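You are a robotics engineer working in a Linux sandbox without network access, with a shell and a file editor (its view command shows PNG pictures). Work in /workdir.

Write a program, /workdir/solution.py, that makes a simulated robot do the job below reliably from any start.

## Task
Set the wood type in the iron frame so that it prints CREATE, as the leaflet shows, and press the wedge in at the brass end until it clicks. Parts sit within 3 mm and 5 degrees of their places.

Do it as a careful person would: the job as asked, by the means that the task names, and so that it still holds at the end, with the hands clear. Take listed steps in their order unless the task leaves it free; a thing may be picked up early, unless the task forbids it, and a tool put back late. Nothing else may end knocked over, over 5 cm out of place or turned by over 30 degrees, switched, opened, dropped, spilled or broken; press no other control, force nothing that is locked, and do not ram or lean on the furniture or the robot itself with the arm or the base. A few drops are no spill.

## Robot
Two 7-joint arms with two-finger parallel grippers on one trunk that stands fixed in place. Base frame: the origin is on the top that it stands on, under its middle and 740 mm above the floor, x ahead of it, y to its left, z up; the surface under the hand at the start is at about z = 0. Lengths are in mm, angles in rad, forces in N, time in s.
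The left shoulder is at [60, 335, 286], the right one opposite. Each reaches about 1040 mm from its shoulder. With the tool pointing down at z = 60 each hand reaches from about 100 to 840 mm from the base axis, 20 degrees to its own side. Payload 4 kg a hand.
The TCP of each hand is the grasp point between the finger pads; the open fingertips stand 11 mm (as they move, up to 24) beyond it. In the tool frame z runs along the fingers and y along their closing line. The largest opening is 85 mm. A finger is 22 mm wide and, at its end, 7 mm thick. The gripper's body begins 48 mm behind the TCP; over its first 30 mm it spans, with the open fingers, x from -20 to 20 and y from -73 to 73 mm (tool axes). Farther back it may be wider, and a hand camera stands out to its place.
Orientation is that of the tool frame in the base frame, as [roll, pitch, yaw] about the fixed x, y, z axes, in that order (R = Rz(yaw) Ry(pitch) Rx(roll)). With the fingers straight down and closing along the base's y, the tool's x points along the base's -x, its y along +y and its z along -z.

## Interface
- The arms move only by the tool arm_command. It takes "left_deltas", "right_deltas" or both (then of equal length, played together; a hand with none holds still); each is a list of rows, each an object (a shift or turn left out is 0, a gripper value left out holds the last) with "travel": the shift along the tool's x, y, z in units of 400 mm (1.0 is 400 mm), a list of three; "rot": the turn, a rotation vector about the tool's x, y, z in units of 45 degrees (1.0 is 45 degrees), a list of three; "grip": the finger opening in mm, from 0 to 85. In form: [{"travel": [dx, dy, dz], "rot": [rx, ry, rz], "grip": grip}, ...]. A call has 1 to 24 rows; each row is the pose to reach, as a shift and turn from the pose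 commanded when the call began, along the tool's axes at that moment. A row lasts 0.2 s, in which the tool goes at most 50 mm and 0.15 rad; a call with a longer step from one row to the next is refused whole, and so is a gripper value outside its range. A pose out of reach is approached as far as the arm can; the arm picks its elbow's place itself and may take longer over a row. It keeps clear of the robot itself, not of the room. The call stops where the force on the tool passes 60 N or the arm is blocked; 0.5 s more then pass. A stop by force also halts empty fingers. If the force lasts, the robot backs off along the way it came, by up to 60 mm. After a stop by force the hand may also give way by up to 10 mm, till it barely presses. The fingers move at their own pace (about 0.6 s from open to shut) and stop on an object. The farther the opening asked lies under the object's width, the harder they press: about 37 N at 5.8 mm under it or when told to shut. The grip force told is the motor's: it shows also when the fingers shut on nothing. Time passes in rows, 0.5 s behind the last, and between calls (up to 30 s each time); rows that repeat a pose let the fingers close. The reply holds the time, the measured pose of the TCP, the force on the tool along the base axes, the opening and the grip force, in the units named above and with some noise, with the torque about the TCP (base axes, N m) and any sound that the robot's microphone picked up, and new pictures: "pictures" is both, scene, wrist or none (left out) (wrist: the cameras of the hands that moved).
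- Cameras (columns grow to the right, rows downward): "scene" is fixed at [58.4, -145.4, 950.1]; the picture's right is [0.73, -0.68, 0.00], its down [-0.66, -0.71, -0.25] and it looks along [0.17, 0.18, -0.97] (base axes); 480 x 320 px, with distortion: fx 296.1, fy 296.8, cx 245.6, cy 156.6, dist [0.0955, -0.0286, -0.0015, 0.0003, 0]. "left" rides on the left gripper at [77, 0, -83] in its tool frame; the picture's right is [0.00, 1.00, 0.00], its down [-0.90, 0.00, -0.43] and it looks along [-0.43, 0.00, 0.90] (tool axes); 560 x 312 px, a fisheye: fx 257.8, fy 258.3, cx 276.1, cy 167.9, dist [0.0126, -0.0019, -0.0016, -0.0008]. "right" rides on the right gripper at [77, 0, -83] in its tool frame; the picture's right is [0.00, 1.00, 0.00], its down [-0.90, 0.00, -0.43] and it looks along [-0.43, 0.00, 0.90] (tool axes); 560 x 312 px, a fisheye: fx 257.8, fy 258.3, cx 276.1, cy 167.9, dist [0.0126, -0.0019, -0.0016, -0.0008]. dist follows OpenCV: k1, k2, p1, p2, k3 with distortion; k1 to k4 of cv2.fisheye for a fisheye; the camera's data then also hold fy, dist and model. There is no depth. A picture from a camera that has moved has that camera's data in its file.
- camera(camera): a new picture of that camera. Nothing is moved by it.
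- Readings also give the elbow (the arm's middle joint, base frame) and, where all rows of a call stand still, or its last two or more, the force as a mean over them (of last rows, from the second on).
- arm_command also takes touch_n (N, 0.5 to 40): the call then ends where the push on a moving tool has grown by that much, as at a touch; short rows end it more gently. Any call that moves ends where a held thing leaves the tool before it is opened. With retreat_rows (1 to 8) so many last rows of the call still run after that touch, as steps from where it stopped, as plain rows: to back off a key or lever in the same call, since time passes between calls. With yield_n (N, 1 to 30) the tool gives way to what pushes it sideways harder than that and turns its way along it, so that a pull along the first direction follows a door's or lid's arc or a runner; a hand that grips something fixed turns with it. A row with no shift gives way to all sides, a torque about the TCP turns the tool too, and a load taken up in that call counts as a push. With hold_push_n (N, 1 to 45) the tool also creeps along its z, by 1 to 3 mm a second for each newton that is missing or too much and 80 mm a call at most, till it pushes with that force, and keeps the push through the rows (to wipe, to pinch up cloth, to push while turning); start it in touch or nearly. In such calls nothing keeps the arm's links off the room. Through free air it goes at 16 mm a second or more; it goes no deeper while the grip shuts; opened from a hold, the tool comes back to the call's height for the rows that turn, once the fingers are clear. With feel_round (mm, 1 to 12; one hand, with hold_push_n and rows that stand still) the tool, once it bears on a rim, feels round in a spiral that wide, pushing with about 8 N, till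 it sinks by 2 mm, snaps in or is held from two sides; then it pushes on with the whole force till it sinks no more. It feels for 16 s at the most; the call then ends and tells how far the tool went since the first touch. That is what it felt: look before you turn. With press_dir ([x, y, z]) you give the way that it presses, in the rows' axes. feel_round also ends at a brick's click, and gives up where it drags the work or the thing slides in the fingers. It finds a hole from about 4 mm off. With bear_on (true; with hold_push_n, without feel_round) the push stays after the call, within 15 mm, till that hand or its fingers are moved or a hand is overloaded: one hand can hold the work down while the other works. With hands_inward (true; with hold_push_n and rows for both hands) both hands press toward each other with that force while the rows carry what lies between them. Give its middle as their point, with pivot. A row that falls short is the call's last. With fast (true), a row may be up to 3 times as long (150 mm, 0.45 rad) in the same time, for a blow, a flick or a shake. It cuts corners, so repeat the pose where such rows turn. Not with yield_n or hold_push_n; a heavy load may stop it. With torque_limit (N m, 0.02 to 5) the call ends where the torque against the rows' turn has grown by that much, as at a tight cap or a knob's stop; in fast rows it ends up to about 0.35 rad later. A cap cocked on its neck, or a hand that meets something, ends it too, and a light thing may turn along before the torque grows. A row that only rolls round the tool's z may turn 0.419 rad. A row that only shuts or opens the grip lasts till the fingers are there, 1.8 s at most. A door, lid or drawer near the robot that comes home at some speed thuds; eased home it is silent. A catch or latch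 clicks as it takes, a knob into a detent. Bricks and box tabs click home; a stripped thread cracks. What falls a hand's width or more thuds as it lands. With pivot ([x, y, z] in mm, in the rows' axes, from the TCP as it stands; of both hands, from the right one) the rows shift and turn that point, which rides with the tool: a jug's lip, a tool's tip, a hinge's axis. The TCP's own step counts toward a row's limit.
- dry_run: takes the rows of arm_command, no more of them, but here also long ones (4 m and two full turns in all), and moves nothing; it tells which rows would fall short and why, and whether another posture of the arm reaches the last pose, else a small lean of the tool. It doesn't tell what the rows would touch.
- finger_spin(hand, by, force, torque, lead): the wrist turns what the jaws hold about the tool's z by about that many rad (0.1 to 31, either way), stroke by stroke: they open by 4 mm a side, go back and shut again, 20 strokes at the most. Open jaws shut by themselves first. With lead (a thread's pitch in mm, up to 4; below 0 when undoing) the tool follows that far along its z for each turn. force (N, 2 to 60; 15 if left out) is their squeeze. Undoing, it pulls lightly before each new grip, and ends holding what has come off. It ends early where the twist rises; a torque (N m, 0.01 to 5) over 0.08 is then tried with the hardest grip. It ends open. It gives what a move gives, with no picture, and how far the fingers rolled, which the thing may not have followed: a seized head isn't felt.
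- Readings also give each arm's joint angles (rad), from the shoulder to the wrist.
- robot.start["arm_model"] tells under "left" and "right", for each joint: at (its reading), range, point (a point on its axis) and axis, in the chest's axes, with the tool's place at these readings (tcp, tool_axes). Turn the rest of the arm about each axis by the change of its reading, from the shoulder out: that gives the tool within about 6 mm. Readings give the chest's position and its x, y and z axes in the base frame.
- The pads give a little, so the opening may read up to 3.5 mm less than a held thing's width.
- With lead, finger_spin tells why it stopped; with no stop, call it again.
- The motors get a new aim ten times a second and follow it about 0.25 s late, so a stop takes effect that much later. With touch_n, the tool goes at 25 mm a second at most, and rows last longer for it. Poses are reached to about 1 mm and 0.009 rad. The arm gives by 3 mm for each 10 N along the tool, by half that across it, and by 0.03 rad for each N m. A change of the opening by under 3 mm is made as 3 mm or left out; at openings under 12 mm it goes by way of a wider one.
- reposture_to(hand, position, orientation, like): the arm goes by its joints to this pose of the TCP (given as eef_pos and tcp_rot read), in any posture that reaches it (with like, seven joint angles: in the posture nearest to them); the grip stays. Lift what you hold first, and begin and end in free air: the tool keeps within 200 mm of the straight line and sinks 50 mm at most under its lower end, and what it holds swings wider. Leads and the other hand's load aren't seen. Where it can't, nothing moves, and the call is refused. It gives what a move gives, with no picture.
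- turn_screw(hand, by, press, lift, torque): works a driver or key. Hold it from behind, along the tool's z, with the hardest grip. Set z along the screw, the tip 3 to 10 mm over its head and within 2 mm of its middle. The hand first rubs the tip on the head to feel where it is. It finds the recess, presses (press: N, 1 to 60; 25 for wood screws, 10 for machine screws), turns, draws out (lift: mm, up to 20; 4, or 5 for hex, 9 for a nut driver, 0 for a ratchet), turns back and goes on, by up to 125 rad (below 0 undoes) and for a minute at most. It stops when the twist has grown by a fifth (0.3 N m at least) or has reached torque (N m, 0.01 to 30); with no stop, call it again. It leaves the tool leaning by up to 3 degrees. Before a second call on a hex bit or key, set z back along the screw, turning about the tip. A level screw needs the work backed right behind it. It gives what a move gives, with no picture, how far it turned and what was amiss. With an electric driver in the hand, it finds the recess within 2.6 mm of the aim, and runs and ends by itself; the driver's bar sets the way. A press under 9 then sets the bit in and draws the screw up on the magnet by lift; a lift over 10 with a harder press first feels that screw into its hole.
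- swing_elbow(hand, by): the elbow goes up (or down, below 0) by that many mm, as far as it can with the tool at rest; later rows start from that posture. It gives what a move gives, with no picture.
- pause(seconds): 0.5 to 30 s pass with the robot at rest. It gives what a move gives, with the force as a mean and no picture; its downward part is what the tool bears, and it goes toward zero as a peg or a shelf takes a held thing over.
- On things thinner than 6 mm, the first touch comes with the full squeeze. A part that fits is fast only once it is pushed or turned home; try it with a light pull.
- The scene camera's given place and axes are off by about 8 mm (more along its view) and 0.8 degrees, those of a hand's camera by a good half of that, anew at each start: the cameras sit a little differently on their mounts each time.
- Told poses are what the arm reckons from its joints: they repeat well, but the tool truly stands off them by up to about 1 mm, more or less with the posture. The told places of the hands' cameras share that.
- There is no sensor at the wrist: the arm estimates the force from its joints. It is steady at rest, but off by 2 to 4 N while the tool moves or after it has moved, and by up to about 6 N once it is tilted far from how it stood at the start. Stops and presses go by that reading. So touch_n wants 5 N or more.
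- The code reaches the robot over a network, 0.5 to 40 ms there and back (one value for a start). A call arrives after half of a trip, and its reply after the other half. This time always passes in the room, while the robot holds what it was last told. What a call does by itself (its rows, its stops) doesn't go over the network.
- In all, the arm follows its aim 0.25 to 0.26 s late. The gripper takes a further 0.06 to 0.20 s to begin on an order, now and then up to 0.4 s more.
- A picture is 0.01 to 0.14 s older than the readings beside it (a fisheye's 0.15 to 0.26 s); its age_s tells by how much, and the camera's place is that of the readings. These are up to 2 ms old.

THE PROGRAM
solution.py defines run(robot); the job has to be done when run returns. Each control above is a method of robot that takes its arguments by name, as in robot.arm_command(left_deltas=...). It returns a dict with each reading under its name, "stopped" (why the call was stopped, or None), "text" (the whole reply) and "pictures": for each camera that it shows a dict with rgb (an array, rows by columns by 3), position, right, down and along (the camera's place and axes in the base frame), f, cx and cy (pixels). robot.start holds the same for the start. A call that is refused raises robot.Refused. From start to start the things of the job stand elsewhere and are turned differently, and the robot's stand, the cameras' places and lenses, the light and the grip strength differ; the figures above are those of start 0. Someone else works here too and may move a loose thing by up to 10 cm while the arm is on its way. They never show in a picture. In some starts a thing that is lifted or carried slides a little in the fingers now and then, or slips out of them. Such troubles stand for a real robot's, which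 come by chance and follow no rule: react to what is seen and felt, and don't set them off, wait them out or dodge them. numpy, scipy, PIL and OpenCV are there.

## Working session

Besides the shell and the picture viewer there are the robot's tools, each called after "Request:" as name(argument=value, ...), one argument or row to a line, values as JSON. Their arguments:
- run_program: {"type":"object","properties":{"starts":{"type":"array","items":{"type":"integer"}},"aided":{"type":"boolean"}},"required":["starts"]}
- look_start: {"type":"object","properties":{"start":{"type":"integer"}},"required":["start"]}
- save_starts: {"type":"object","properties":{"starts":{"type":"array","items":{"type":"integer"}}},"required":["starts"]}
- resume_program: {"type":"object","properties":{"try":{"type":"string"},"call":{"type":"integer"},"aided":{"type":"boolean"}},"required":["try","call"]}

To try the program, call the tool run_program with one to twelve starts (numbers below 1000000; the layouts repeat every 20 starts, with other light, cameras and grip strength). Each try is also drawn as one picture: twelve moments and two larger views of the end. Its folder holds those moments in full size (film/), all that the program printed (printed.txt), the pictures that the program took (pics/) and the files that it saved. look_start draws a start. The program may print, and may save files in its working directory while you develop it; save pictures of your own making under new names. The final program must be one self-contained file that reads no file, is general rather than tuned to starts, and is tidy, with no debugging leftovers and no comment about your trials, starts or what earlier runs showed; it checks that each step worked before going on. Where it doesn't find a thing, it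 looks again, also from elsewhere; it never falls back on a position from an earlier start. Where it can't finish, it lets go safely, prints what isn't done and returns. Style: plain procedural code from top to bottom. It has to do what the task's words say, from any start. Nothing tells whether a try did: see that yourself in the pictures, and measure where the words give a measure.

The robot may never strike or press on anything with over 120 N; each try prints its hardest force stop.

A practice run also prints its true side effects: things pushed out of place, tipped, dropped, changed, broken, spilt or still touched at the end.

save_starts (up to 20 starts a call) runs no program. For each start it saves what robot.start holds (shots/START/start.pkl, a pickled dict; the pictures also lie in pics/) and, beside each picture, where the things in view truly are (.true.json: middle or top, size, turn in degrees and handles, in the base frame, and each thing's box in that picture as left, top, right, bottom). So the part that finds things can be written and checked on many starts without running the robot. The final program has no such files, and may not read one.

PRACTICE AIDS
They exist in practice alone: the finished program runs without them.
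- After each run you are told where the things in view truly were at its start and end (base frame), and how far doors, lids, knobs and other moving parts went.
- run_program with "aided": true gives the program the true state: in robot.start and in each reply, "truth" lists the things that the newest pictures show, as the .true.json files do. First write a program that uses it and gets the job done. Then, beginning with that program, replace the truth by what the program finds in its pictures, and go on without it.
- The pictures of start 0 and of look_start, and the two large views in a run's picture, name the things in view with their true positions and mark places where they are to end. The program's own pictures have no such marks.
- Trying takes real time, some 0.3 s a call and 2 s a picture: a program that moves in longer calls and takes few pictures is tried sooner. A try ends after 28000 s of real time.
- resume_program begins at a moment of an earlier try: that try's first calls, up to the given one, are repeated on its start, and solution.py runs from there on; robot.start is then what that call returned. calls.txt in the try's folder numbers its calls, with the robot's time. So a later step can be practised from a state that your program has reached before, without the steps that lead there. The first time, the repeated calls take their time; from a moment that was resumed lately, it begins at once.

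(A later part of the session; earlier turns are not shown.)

```bash
cd /workdir; python3 -c "
import json,pickle
for i in range(20):
    for c in ['scene','left','right']:
        for t in json.load(open(f'shots/{i}/pics/000_{c}.true.json'))['things']:
            if not any(k in t['name'] for k in ['block','wedge','tray','frame','leaflet']): print(i,c,t)
"
```

```text
6 scene {'name': 'pink t-shirt', 'centre': [315.0, 607.0, 22.0], 'corners': [[199.0, 551.0, 5.0], [332.0, 496.0, 15.0], [410.0, 611.0, 17.0], [284.0, 713.0, 10.0]], 'top_z': 65.0, 'own_corners': [[338.0, 557.0, 3.0], [309.0, 611.0, 2.0], [377.0, 640.0, 1.0], [200.0, 563.0, 2.0]], 'lies_open': 0.22, 'neck': [280.0, 652.0, 2.0], 'box': [0, 196, 86, 261]}
6 left {'name': 'pink t-shirt', 'centre': [315.0, 607.0, 22.0], 'corners': [[199.0, 551.0, 5.0], [332.0, 496.0, 15.0], [410.0, 611.0, 17.0], [284.0, 713.0, 10.0]], 'top_z': 65.0, 'own_corners': [[338.0, 557.0, 3.0], [309.0, 611.0, 2.0], [377.0, 640.0, 1.0], [200.0, 563.0, 2.0]], 'lies_open': 0.22, 'neck': [280.0, 652.0, 2.0], 'box': [376, -95, 536, 83]}
6 right {'name': 'pink t-shirt', 'centre': [315.0, 607.0, 22.0], 'corners': [[199.0, 551.0, 5.0], [332.0, 496.0, 15.0], [410.0, 611.0, 17.0], [284.0, 713.0, 10.0]], 'top_z': 65.0, 'own_corners': [[338.0, 557.0, 3.0], [309.0, 611.0, 2.0], [377.0, 640.0, 1.0], [200.0, 563.0, 2.0]], 'lies_open': 0.22, 'neck': [280.0, 652.0, 2.0], 'box': [552, 75, 569, 127]}
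7 scene {'name': 'pink t-shirt', 'centre': [315.0, 607.0, 22.0], 'corners': [[199.0, 551.0, 5.0], [333.0, 496.0, 15.0], [410.0, 610.0, 17.0], [284.0, 713.0, 10.0]], 'top_z': 65.0, 'own_corners': [[338.0, 556.0, 3.0], [309.0, 611.0, 2.0], [377.0, 639.0, 1.0], [200.0, 563.0, 2.0]], 'lies_open': 0.22, 'neck': [280.0, 652.0, 2.0], 'box': [-6, 186, 24, 251]}
7 left {'name': 'pink t-shirt', 'centre': [315.0, 607.0, 22.0], 'corners': [[199.0, 551.0, 5.0], [333.0, 496.0, 15.0], [410.0, 610.0, 17.0], [284.0, 713.0, 10.0]], 'top_z': 65.0, 'own_corners': [[338.0, 556.0, 3.0], [309.0, 611.0, 2.0], [377.0, 639.0, 1.0], [200.0, 563.0, 2.0]], 'lies_open': 0.22, 'neck': [280.0, 652.0, 2.0], 'box': [364, -71, 511, 90]}
7 right {'name': 'pink t-shirt', 'centre': [315.0, 607.0, 22.0], 'corners': [[199.0, 551.0, 5.0], [333.0, 496.0, 15.0], [410.0, 610.0, 17.0], [284.0, 713.0, 10.0]], 'top_z': 65.0, 'own_corners': [[338.0, 556.0, 3.0], [309.0, 611.0, 2.0], [377.0, 639.0, 1.0], [200.0, 563.0, 2.0]], 'lies_open': 0.22, 'neck': [280.0, 652.0, 2.0], 'box': [556, 75, 568, 119]}
10 scene {'name': 'pink t-shirt', 'centre': [315.0, 607.0, 22.0], 'corners': [[199.0, 551.0, 5.0], [332.0, 496.0, 15.0], [410.0, 611.0, 17.0], [284.0, 713.0, 10.0]], 'top_z': 65.0, 'own_corners': [[338.0, 557.0, 3.0], [309.0, 611.0, 2.0], [377.0, 640.0, 1.0], [200.0, 563.0, 2.0]], 'lies_open': 0.22, 'neck': [280.0, 652.0, 2.0], 'box': [-6, 145, 54, 229]}
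10 left {'name': 'pink t-shirt', 'centre': [315.0, 607.0, 22.0], 'corners': [[199.0, 551.0, 5.0], [332.0, 496.0, 15.0], [410.0, 611.0, 17.0], [284.0, 713.0, 10.0]], 'top_z': 65.0, 'own_corners': [[338.0, 557.0, 3.0], [309.0, 611.0, 2.0], [377.0, 640.0, 1.0], [200.0, 563.0, 2.0]], 'lies_open': 0.22, 'neck': [280.0, 652.0, 2.0], 'box': [414, -76, 561, 107]}
10 right {'name': 'pink t-shirt', 'centre': [315.0, 607.0, 22.0], 'corners': [[199.0, 551.0, 5.0], [332.0, 496.0, 15.0], [410.0, 611.0, 17.0], [284.0, 713.0, 10.0]], 'top_z': 65.0, 'own_corners': [[338.0, 557.0, 3.0], [309.0, 611.0, 2.0], [377.0, 640.0, 1.0], [200.0, 563.0, 2.0]], 'lies_open': 0.22, 'neck': [280.0, 652.0, 2.0], 'box': [553, 74, 569, 126]}
16 scene {'name': 'pink t-shirt', 'centre': [315.0, 607.0, 22.0], 'corners': [[199.0, 551.0, 5.0], [332.0, 496.0, 15.0], [410.0, 611.0, 17.0], [284.0, 713.0, 10.0]], 'top_z': 65.0, 'own_corners': [[338.0, 557.0, 3.0], [309.0, 611.0, 2.0], [377.0, 640.0, 1.0], [200.0, 563.0, 2.0]], 'lies_open': 0.22, 'neck': [280.0, 652.0, 2.0], 'box': [120, 39, 175, 86]}
16 left {'name': 'pink t-shirt', 'centre': [315.0, 607.0, 22.0], 'corners': [[199.0, 551.0, 5.0], [332.0, 496.0, 15.0], [410.0, 611.0, 17.0], [284.0, 713.0, 10.0]], 'top_z': 65.0, 'own_corners': [[338.0, 557.0, 3.0], [309.0, 611.0, 2.0], [377.0, 640.0, 1.0], [200.0, 563.0, 2.0]], 'lies_open': 0.22, 'neck': [280.0, 652.0, 2.0], 'box': [363, -91, 520, 78]}
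16 right {'name': 'pink t-shirt', 'centre': [315.0, 607.0, 22.0], 'corners': [[199.0, 551.0, 5.0], [332.0, 496.0, 15.0], [410.0, 611.0, 17.0], [284.0, 713.0, 10.0]], 'top_z': 65.0, 'own_corners': [[338.0, 557.0, 3.0], [309.0, 611.0, 2.0], [377.0, 640.0, 1.0], [200.0, 563.0, 2.0]], 'lies_open': 0.22, 'neck': [280.0, 652.0, 2.0], 'box': [558, 81, 568, 123]}
```

View /workdir/runs/002_start1/pics/000_scene.png

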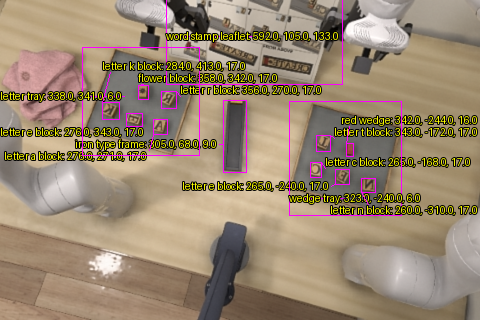

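View /workdir/tmp/sc1.png

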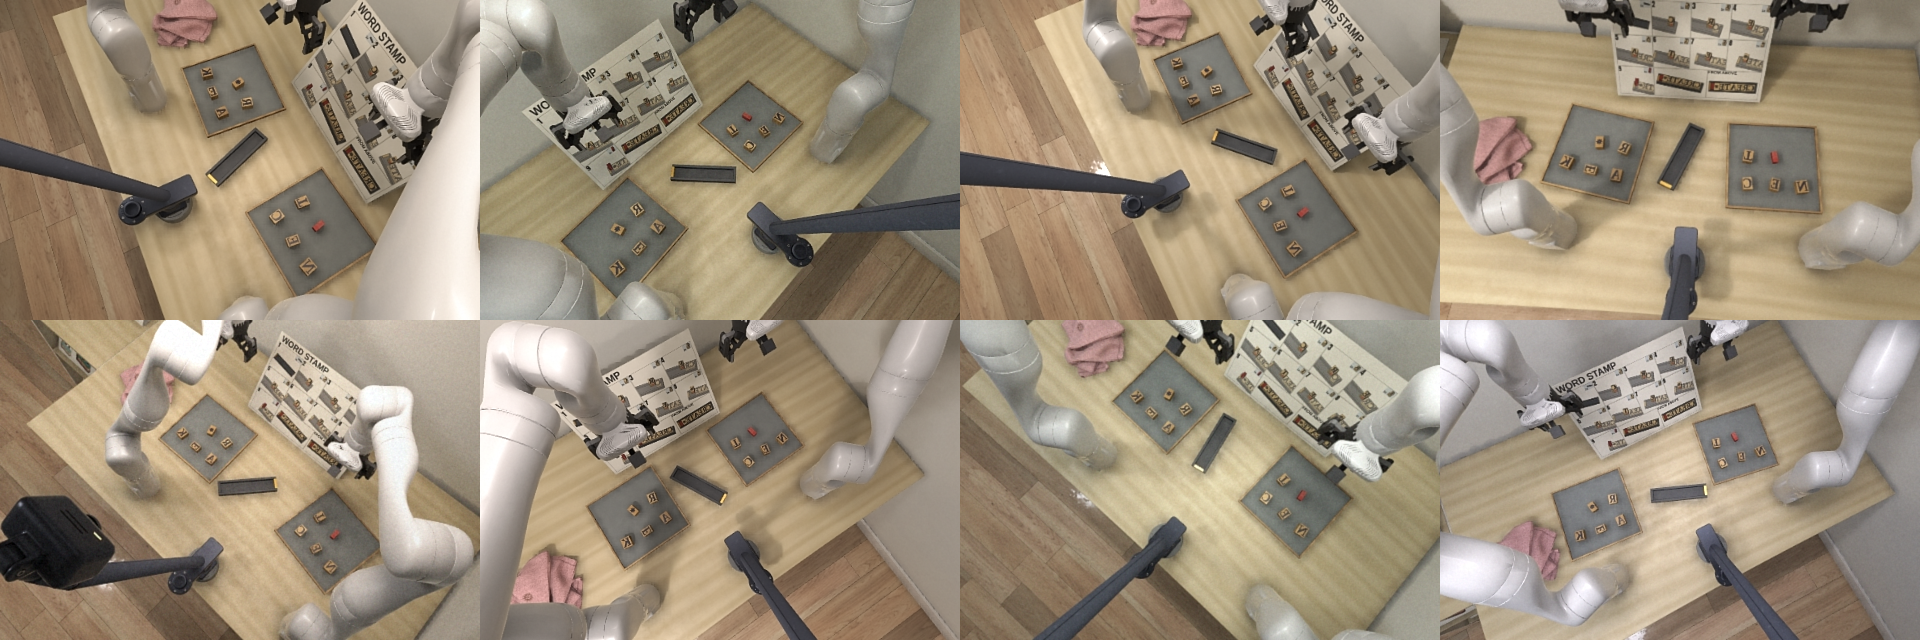

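```bash
cd /workdir; cat > lib0.py <<'EOF'
import numpy as np, math, pickle
from scipy.spatial.transform import Rotation as Rot
DOWN=np.diag([-1.,1,-1])
def Rz(a): return Rot.from_euler('z',a).as_matrix()
def Ry(a): return Rot.from_euler('y',a).as_matrix()
S={}
LOG=[]
def note(r):
    S['r']=r
    for k,v in r.items():
        if k.startswith('left') or k.startswith('right'): S[k]=v
    return r
def pose(h):
    return np.array(S[h+'_eef_pos'],float), Rot.from_euler('xyz',S[h+'_tcp_rot']).as_matrix()
def rows_to(h,p,R,grip=None,step=40,astep=.13):
    p0,R0=pose(h)
    d=R0.T@(np.array(p,float)-p0); w=Rot.from_matrix(R0.T@R).as_rotvec()
    n=max(1,math.ceil(np.linalg.norm(d)/step),math.ceil(np.linalg.norm(w)/astep))
    rows=[{'travel':list(d*(i+1)/n/400),'rot':list(w*(i+1)/n/(math.pi/4))} for i in range(n)]
    if grip is not None:
        for r in rows: r['grip']=grip
    return rows
def move(robot,h,p,R,grip=None,step=40,**kw):
    while True:
        rows=rows_to(h,p,R,grip,step)
        r=note(robot.arm_command(**{h+'_deltas':rows[:24]},**kw))
        if r['stopped']: print('STOP',r['stopped'])
        if len(rows)<=24 or r['stopped']: break
    q,Q=pose(h)
    print(h,'at',q,'err',np.round(q-p,1),np.round(Rot.from_matrix(Q@R.T).as_rotvec(),3),'F',S[h+'_wrist_force'],'g',S[h+'_grip_width'],'J',S[h+'_joint angles'])
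    return r
def snap(robot,h,tag=''):
    robot.pause(seconds=.5)
    r=robot.camera(camera=h)
    LOG.append((tag,h,r['pictures'][h],pose(h),r.get('truth')))
    pickle.dump(LOG,open('log.pkl','wb'))
    return r
def find(T,name,side=None):
    for t in T:
        if name in t['name'] and (side is None or t['centre'][1]*side>0): return t
EOF
cat lib0.py > solution.py; cat >> solution.py <<'EOF'
def run(robot):
    note(robot.start)
    T=robot.start['truth']
    print(T)
    move(robot,'left',[300,300,330],DOWN)
    move(robot,'right',[300,-200,300],DOWN)
    r=snap(robot,'right','high'); print(r['text']); print(r.keys())
    snap(robot,'left','high')
    lf=find(T,'leaflet')['centre']
    # leaflet
    R=Ry(-0.5)@DOWN
    for y in (-100,30):
        for z in (260,170):
            move(robot,'right',[lf[0]-130,lf[1]+y,z],R); snap(robot,'right','leaf')
    move(robot,'right',[lf[0]-170,lf[1]-130,90],R); snap(robot,'right','leaf')
    move(robot,'right',[lf[0]-170,lf[1]+130,90],R); snap(robot,'right','leaf')
    f=find(T,'frame'); c=np.array(f['centre']); a=math.radians(f['yaw']); u=np.array([math.cos(a),math.sin(a),0])
    R=Rz(a)@DOWN
    move(robot,'right',c+[0,0,120]+u*40,R); snap(robot,'right','frame')
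    for s in (-50,100):
        move(robot,'right',c+[0,0,45]+u*s,R); snap(robot,'right','frame')
    R=Rz(a-math.pi/2)@DOWN
    for s in (80,-80):
        move(robot,'right',c+[0,0,45]+u*s,R); snap(robot,'right','frame')
    w=np.array(find(T,'red wedge')['centre'])
    move(robot,'right',w+[0,0,100],DOWN); snap(robot,'right','wedge')
    move(robot,'right',w+[30,0,40],DOWN); snap(robot,'right','wedge')
    move(robot,'right',w+[-10,0,40],DOWN); snap(robot,'right','wedge')
    move(robot,'right',w+[0,0,40],Rz(-math.pi/2)@DOWN); snap(robot,'right','wedge')
    w=np.array(find(T,'flower')['centre'])
    move(robot,'left',w+[0,0,100],DOWN); snap(robot,'left','flower')
    move(robot,'left',w+[20,0,40],DOWN); snap(robot,'left','flower')
    move(robot,'left',w+[-50,0,40],DOWN); snap(robot,'left','flower')
EOF
```

```text
(no output)
```

Request:
run_program(
  starts=[0],
  aided=true,
)

```text
start 0: the program ran to its end; ended at 56 s after 60 calls; force stops 0; side effects: none; picture: runs/003_start0/film.png
truly, at the start (base frame, mm): iron type frame middle [239.0, -23.0, 9.0], turned -20.0 degrees; letter c block middle [223.0, -156.0, 17.0], turned -87.0 degrees; letter r block middle [320.0, 230.0, 17.0], turned -96.0 degrees; letter e block middle [233.0, 295.0, 17.0], turned 4.0 degrees; letter a block middle [240.0, 223.0, 17.0], turned -82.0 degrees; letter t block middle [301.0, -163.0, 17.0], turned 79.0 degrees; letter e block middle [221.0, -228.0, 17.0], turned -105.0 degrees; flower block middle [315.0, 302.0, 17.0], turned -71.0 degrees; red wedge middle [299.0, -235.0, 16.0], turned -85.0 degrees; word stamp leaflet middle [549.0, -75.0, 133.0], turned -95.0 degrees; wedge tray middle [279.0, -229.0, 6.0], turned -93.0 degrees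; letter n block middle [215.0, -298.0, 17.0], turned -84.0 degrees; letter tray middle [295.0, 299.0, 6.0], turned -86.0 degrees; letter k block middle [234.0, 365.0, 17.0], turned -93.0 degrees
truly, at the end (base frame, mm): iron type frame middle [239.0, -23.0, 9.0], turned -20.0 degrees; letter c block middle [223.0, -156.0, 17.0], turned -87.0 degrees; letter r block middle [320.0, 230.0, 17.0], turned -96.0 degrees; letter e block middle [233.0, 295.0, 17.0], turned 4.0 degrees; letter a block middle [240.0, 223.0, 17.0], turned -82.0 degrees; letter t block middle [301.0, -163.0, 17.0], turned 79.0 degrees; letter e block middle [221.0, -228.0, 17.0], turned -105.0 degrees; flower block middle [315.0, 302.0, 17.0], turned -71.0 degrees; red wedge middle [299.0, -235.0, 16.0], turned -85.0 degrees; letter tray middle [295.0, 299.0, 6.0], turned -86.0 degrees; wedge tray middle [279.0, -229.0, 6.0], turned -93.0 degrees; letter k block middle [234.0, 365.0, 17.0], turned -93.0 degrees; letter n block middle [215.0, -298.0, 17.0], turned -84.0 degrees; pink t-shirt middle [265.0, 557.0, 22.0], its own corners (two of the hem, then the upper outer ends) [[288.0, 507.0, 3.0], [259.0, 561.0, 2.0], [327.0, 590.0, 1.0], [150.0, 513.0, 2.0]], the middle of its top edge [230.0, 602.0, 2.0], 22% lying open; word stamp leaflet middle [549.0, -75.0, 133.0], turned -95.0 degrees
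2.0] g 85.2 J [0.311, 0.218, -0.375, 2.332, 1.143, 0.421, 1.454]
right at [419.6 -45.8 260.9] err [ 0.6 -0.8  0.9] [ 0.005  0.001 -0.001] F [2.3, 0.5, 2.0] g 85.2 J [0.454, 0.255, -0.578, 1.902, 0.747, 0.874, 1.691]
right at [418.9 -45.6 169.7] err [-0.1 -0.6 -0.3] [-0.005 -0.003 -0.002] F [-0.9, 0.6, 1.5] g 85.2 J [0.579, 0.408, -0.463, 2.054, 1.038, 0.707, 1.339]
right at [ 381.9 -195.1   95.7] err [2.9 9.9 5.7] [-0.001  0.004  0.003] F [0.2, 1.0, 0.6] g 85.2 J [-0.115, 0.679, -1.094, 2.531, 1.773, 0.942, 0.738]
right at [379.4  55.1  89.7] err [ 0.4  0.1 -0.3] [-0.001  0.002 -0.   ] F [-0.2, 0.3, -0.4] g 85.2 J [0.536, 0.911, -0.995, 1.901, 1.461, 1.199, 0.871]
right at [276.7 -36.9 129.4] err [ 0.1 -0.2  0.4] [0.004 0.001 0.001] F [-0.4, 0.4, 1.0] g 85.2 J [0.106, 0.831, -1.337, 2.014, 0.93, 1.107, 0.918]
right at [191.5  -5.8  53.2] err [-0.5  0.1 -0.8] [-0.002 -0.001 -0.001] F [-0.2, -1.0, 0.6] g 85.2 J [0.454, 0.904, -1.134, 2.135, 1.121, 0.915, 0.513]
right at [333.6 -57.1  54.5] err [0.6 0.1 0.5] [-0.001  0.006  0.   ] F [-1.3, 0.8, 0.8] g 85.2 J [0.066, 0.967, -1.159, 2.014, 1.108, 0.997, 0.981]
right at [314.2 -50.   53.5] err [ 0.   0.4 -0.5] [ 0.    -0.005 -0.001] F [0.3, -0.9, 0.5] g 85.2 J [0.278, 0.752, -0.819, 2.054, 0.867, 0.721, -0.442]
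right at [162.9   4.3  54. ] err [-0.9 -0.1  0. ] [ 0.002 -0.008  0.003] F [-0.5, 0.4, 0.8] g 85.2 J [0.723, 0.696, -0.785, 2.143, 0.862, 0.653, -0.899]
right at [ 299.2 -236.1  115.3] err [ 0.2 -1.1 -0.7] [-0.     0.009 -0.004] F [-1.6, 0.5, 1.5] g 85.2 J [-0.597, 0.895, -1.587, 2.342, 1.031, 1.129, 1.513]
right at [ 328.5 -234.9   55.7] err [-0.5  0.1 -0.3] [-0.002 -0.001  0.004] F [-0.7, 0.1, 0.3] g 85.2 J [-0.503, 1.026, -1.381, 2.337, 1.269, 1.077, 1.44]
right at [ 289.3 -234.2   56. ] err [0.3 0.8 0. ] [-0.002 -0.007 -0.007] F [-0.2, 0.9, -0.4] g 85.2 J [-0.461, 0.981, -1.391, 2.452, 1.293, 1.023, 1.276]
right at [ 298.9 -235.4   56. ] err [-0.1 -0.4  0. ] [0.002 0.006 0.002] F [-1.3, 0.6, 0.7] g 85.2 J [-0.421, 0.791, -1.164, 2.419, 1.192, 0.775, -0.093]
left at [314.5 302.4 116.5] err [-0.5  0.4 -0.5] [-0.     0.002 -0.001] F [-0.5, 0.2, 1.2] g 85.2 J [-0.016, 0.234, -0.14, 2.37, 0.061, 0.543, 2.971]
left at [335.7 302.3  57.2] err [0.7 0.3 0.2] [-0.001  0.004  0.   ] F [-1.0, -0.4, 1.2] g 85.2 J [-0.084, 0.461, -0.23, 2.377, 0.312, 0.332, 2.723]
left at [286.2 301.8  57.5] err [21.2 -0.2  0.5] [-0.001 -0.004 -0.002] F [-0.2, 0.5, -0.6] g 85.2 J [-0.134, 0.421, -0.325, 2.529, 0.569, 0.246, 2.424]
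```

```bash
cd /workdir; head -c 3000 runs/003_start0/printed.txt | tail -c 100; grep -v '^\[{' runs/003_start0/printed.txt | head -40 | cut -c1-400; ls runs/003_start0 runs/003_start0/pics; cat > mont.py <<'EOF'
import cv2,numpy as np,pickle,sys
def mont(ims,cols,out,s=1):
    ims=[cv2.resize(i,None,fx=s,fy=s,interpolation=cv2.INTER_CUBIC) for i in ims]
    while len(ims)%cols: ims.append(ims[0]*0)
    cv2.imwrite(out,np.vstack([np.hstack(ims[r:r+cols]) for r in range(0,len(ims),cols)])[:,:,::-1])
EOF
python3 -c "
from mont import *
L=pickle.load(open('runs/003_start0/log.pkl','rb'))
print([l[0] for l in L])
mont([l[2]['rgb'][::-1,::-1] for l in L if l[0]=='leaf'],2,'tmp/a.png',1.7)
mont([l[2]['rgb'] for l in L if l[0] in('frame','high')][1:],2,'tmp/b.png',1.7)
mont([l[2]['rgb'] for l in L if l[0] in('wedge','flower')][:6],2,'tmp/c.png',1.7)
"
```

```text
 J [0.579, 0.408, -0.463, 2.054, 1.038, 0.707, 1.339]
right at [ 381.9 -195.1   95.7] err [2.9 9.9 5left at [299.7 299.9 330. ] err [-0.3 -0.1  0. ] [-0.002 -0.002 -0.001] F [0.4, -0.3, -0.5] g 85.2 J [-0.047, -0.159, -0.133, 1.925, -0.023, 1.372, 3.063]
right at [ 300.  -200.   299.7] err [ 0.   0.  -0.3] [ 0.002 -0.003 -0.002] F [-0.1, 1.0, 1.5] g 85.2 J [-0.298, -0.065, -0.73, 1.93, -0.045, 1.257, 2.723]
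taken
dict_keys(['stopped', 'text', 'taken', 'truth', 'pictures'])
right at [ 418.6 -174.9  259.7] err [-0.4  0.1 -0.3] [-0.003  0.009  0.002] F [0.7, 0.6, 0.5] g 85.2 J [-0.204, 0.038, -0.841, 2.131, 0.532, 0.648, 2.138]
right at [ 419.3 -175.1  169.1] err [ 0.3 -0.1 -0.9] [ 0.001 -0.008 -0.001] F [0.2, -0.3, 2.0] g 85.2 J [0.311, 0.218, -0.375, 2.332, 1.143, 0.421, 1.454]
right at [419.6 -45.8 260.9] err [ 0.6 -0.8  0.9] [ 0.005  0.001 -0.001] F [2.3, 0.5, 2.0] g 85.2 J [0.454, 0.255, -0.578, 1.902, 0.747, 0.874, 1.691]
right at [418.9 -45.6 169.7] err [-0.1 -0.6 -0.3] [-0.005 -0.003 -0.002] F [-0.9, 0.6, 1.5] g 85.2 J [0.579, 0.408, -0.463, 2.054, 1.038, 0.707, 1.339]
right at [ 381.9 -195.1   95.7] err [2.9 9.9 5.7] [-0.001  0.004  0.003] F [0.2, 1.0, 0.6] g 85.2 J [-0.115, 0.679, -1.094, 2.531, 1.773, 0.942, 0.738]
right at [379.4  55.1  89.7] err [ 0.4  0.1 -0.3] [-0.001  0.002 -0.   ] F [-0.2, 0.3, -0.4] g 85.2 J [0.536, 0.911, -0.995, 1.901, 1.461, 1.199, 0.871]
right at [276.7 -36.9 129.4] err [ 0.1 -0.2  0.4] [0.004 0.001 0.001] F [-0.4, 0.4, 1.0] g 85.2 J [0.106, 0.831, -1.337, 2.014, 0.93, 1.107, 0.918]
right at [191.5  -5.8  53.2] err [-0.5  0.1 -0.8] [-0.002 -0.001 -0.001] F [-0.2, -1.0, 0.6] g 85.2 J [0.454, 0.904, -1.134, 2.135, 1.121, 0.915, 0.513]
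right at [333.6 -57.1  54.5] err [0.6 0.1 0.5] [-0.001  0.006  0.   ] F [-1.3, 0.8, 0.8] g 85.2 J [0.066, 0.967, -1.159, 2.014, 1.108, 0.997, 0.981]
right at [314.2 -50.   53.5] err [ 0.   0.4 -0.5] [ 0.    -0.005 -0.001] F [0.3, -0.9, 0.5] g 85.2 J [0.278, 0.752, -0.819, 2.054, 0.867, 0.721, -0.442]
right at [162.9   4.3  54. ] err [-0.9 -0.1  0. ] [ 0.002 -0.008  0.003] F [-0.5, 0.4, 0.8] g 85.2 J [0.723, 0.696, -0.785, 2.143, 0.862, 0.653, -0.899]
right at [ 299.2 -236.1  115.3] err [ 0.2 -1.1 -0.7] [-0.     0.009 -0.004] F [-1.6, 0.5, 1.5] g 85.2 J [-0.597, 0.895, -1.587, 2.342, 1.031, 1.129, 1.513]
right at [ 328.5 -234.9   55.7] err [-0.5  0.1 -0.3] [-0.002 -0.001  0.004] F [-0.7, 0.1, 0.3] g 85.2 J [-0.503, 1.026, -1.381, 2.337, 1.269, 1.077, 1.44]
right at [ 289.3 -234.2   56. ] err [0.3 0.8 0. ] [-0.002 -0.007 -0.007] F [-0.2, 0.9, -0.4] g 85.2 J [-0.461, 0.981, -1.391, 2.452, 1.293, 1.023, 1.276]
right at [ 298.9 -235.4   56. ] err [-0.1 -0.4  0. ] [0.002 0.006 0.002] F [-1.3, 0.6, 0.7] g 85.2 J [-0.421, 0.791, -1.164, 2.419, 1.192, 0.775, -0.093]
left at [314.5 302.4 116.5] err [-0.5  0.4 -0.5] [-0.     0.002 -0.001] F [-0.5, 0.2, 1.2] g 85.2 J [-0.016, 0.234, -0.14, 2.37, 0.061, 0.543, 2.971]
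left at [335.7 302.3  57.2] err [0.7 0.3 0.2] [-0.001  0.004  0.   ] F [-1.0, -0.4, 1.2] g 85.2 J [-0.084, 0.461, -0.23, 2.377, 0.312, 0.332, 2.723]
left at [286.2 301.8  57.5] err [21.2 -0.2  0.5] [-0.001 -0.004 -0.002] F [-0.2, 0.5, -0.6] g 85.2 J [-0.134, 0.421, -0.325, 2.529, 0.569, 0.246, 2.424]
runs/003_start0:
calls.txt
film
film.png
log.pkl
pics
printed.txt
solution.py

runs/003_start0/pics:
000_left.json
000_left.png
000_right.json
000_right.png
000_scene.json
000_scene.png
004_right.json
004_right.png
007_left.json
007_left.png
010_right.json
010_right.png
013_right.json
013_right.png
017_right.json
017_right.png
020_right.json
020_right.png
024_right.json
024_right.png
027_right.json
027_right.png
031_right.json
031_right.png
034_right.json
034_right.png
038_right.json
038_right.png
041_right.json
041_right.png
045_right.json
045_right.png
049_right.json
049_right.png
052_right.json
052_right.png
055_right.json
055_right.png
059_right.json
059_right.png
062_left.json
062_left.png
066_left.json
066_left.png
069_left.json
069_left.png
['high', 'high', 'leaf', 'leaf', 'leaf', 'leaf', 'leaf', 'leaf', 'frame', 'frame', 'frame', 'frame', 'frame', 'wedge', 'wedge', 'wedge', 'wedge', 'flower', 'flower', 'flower']
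```

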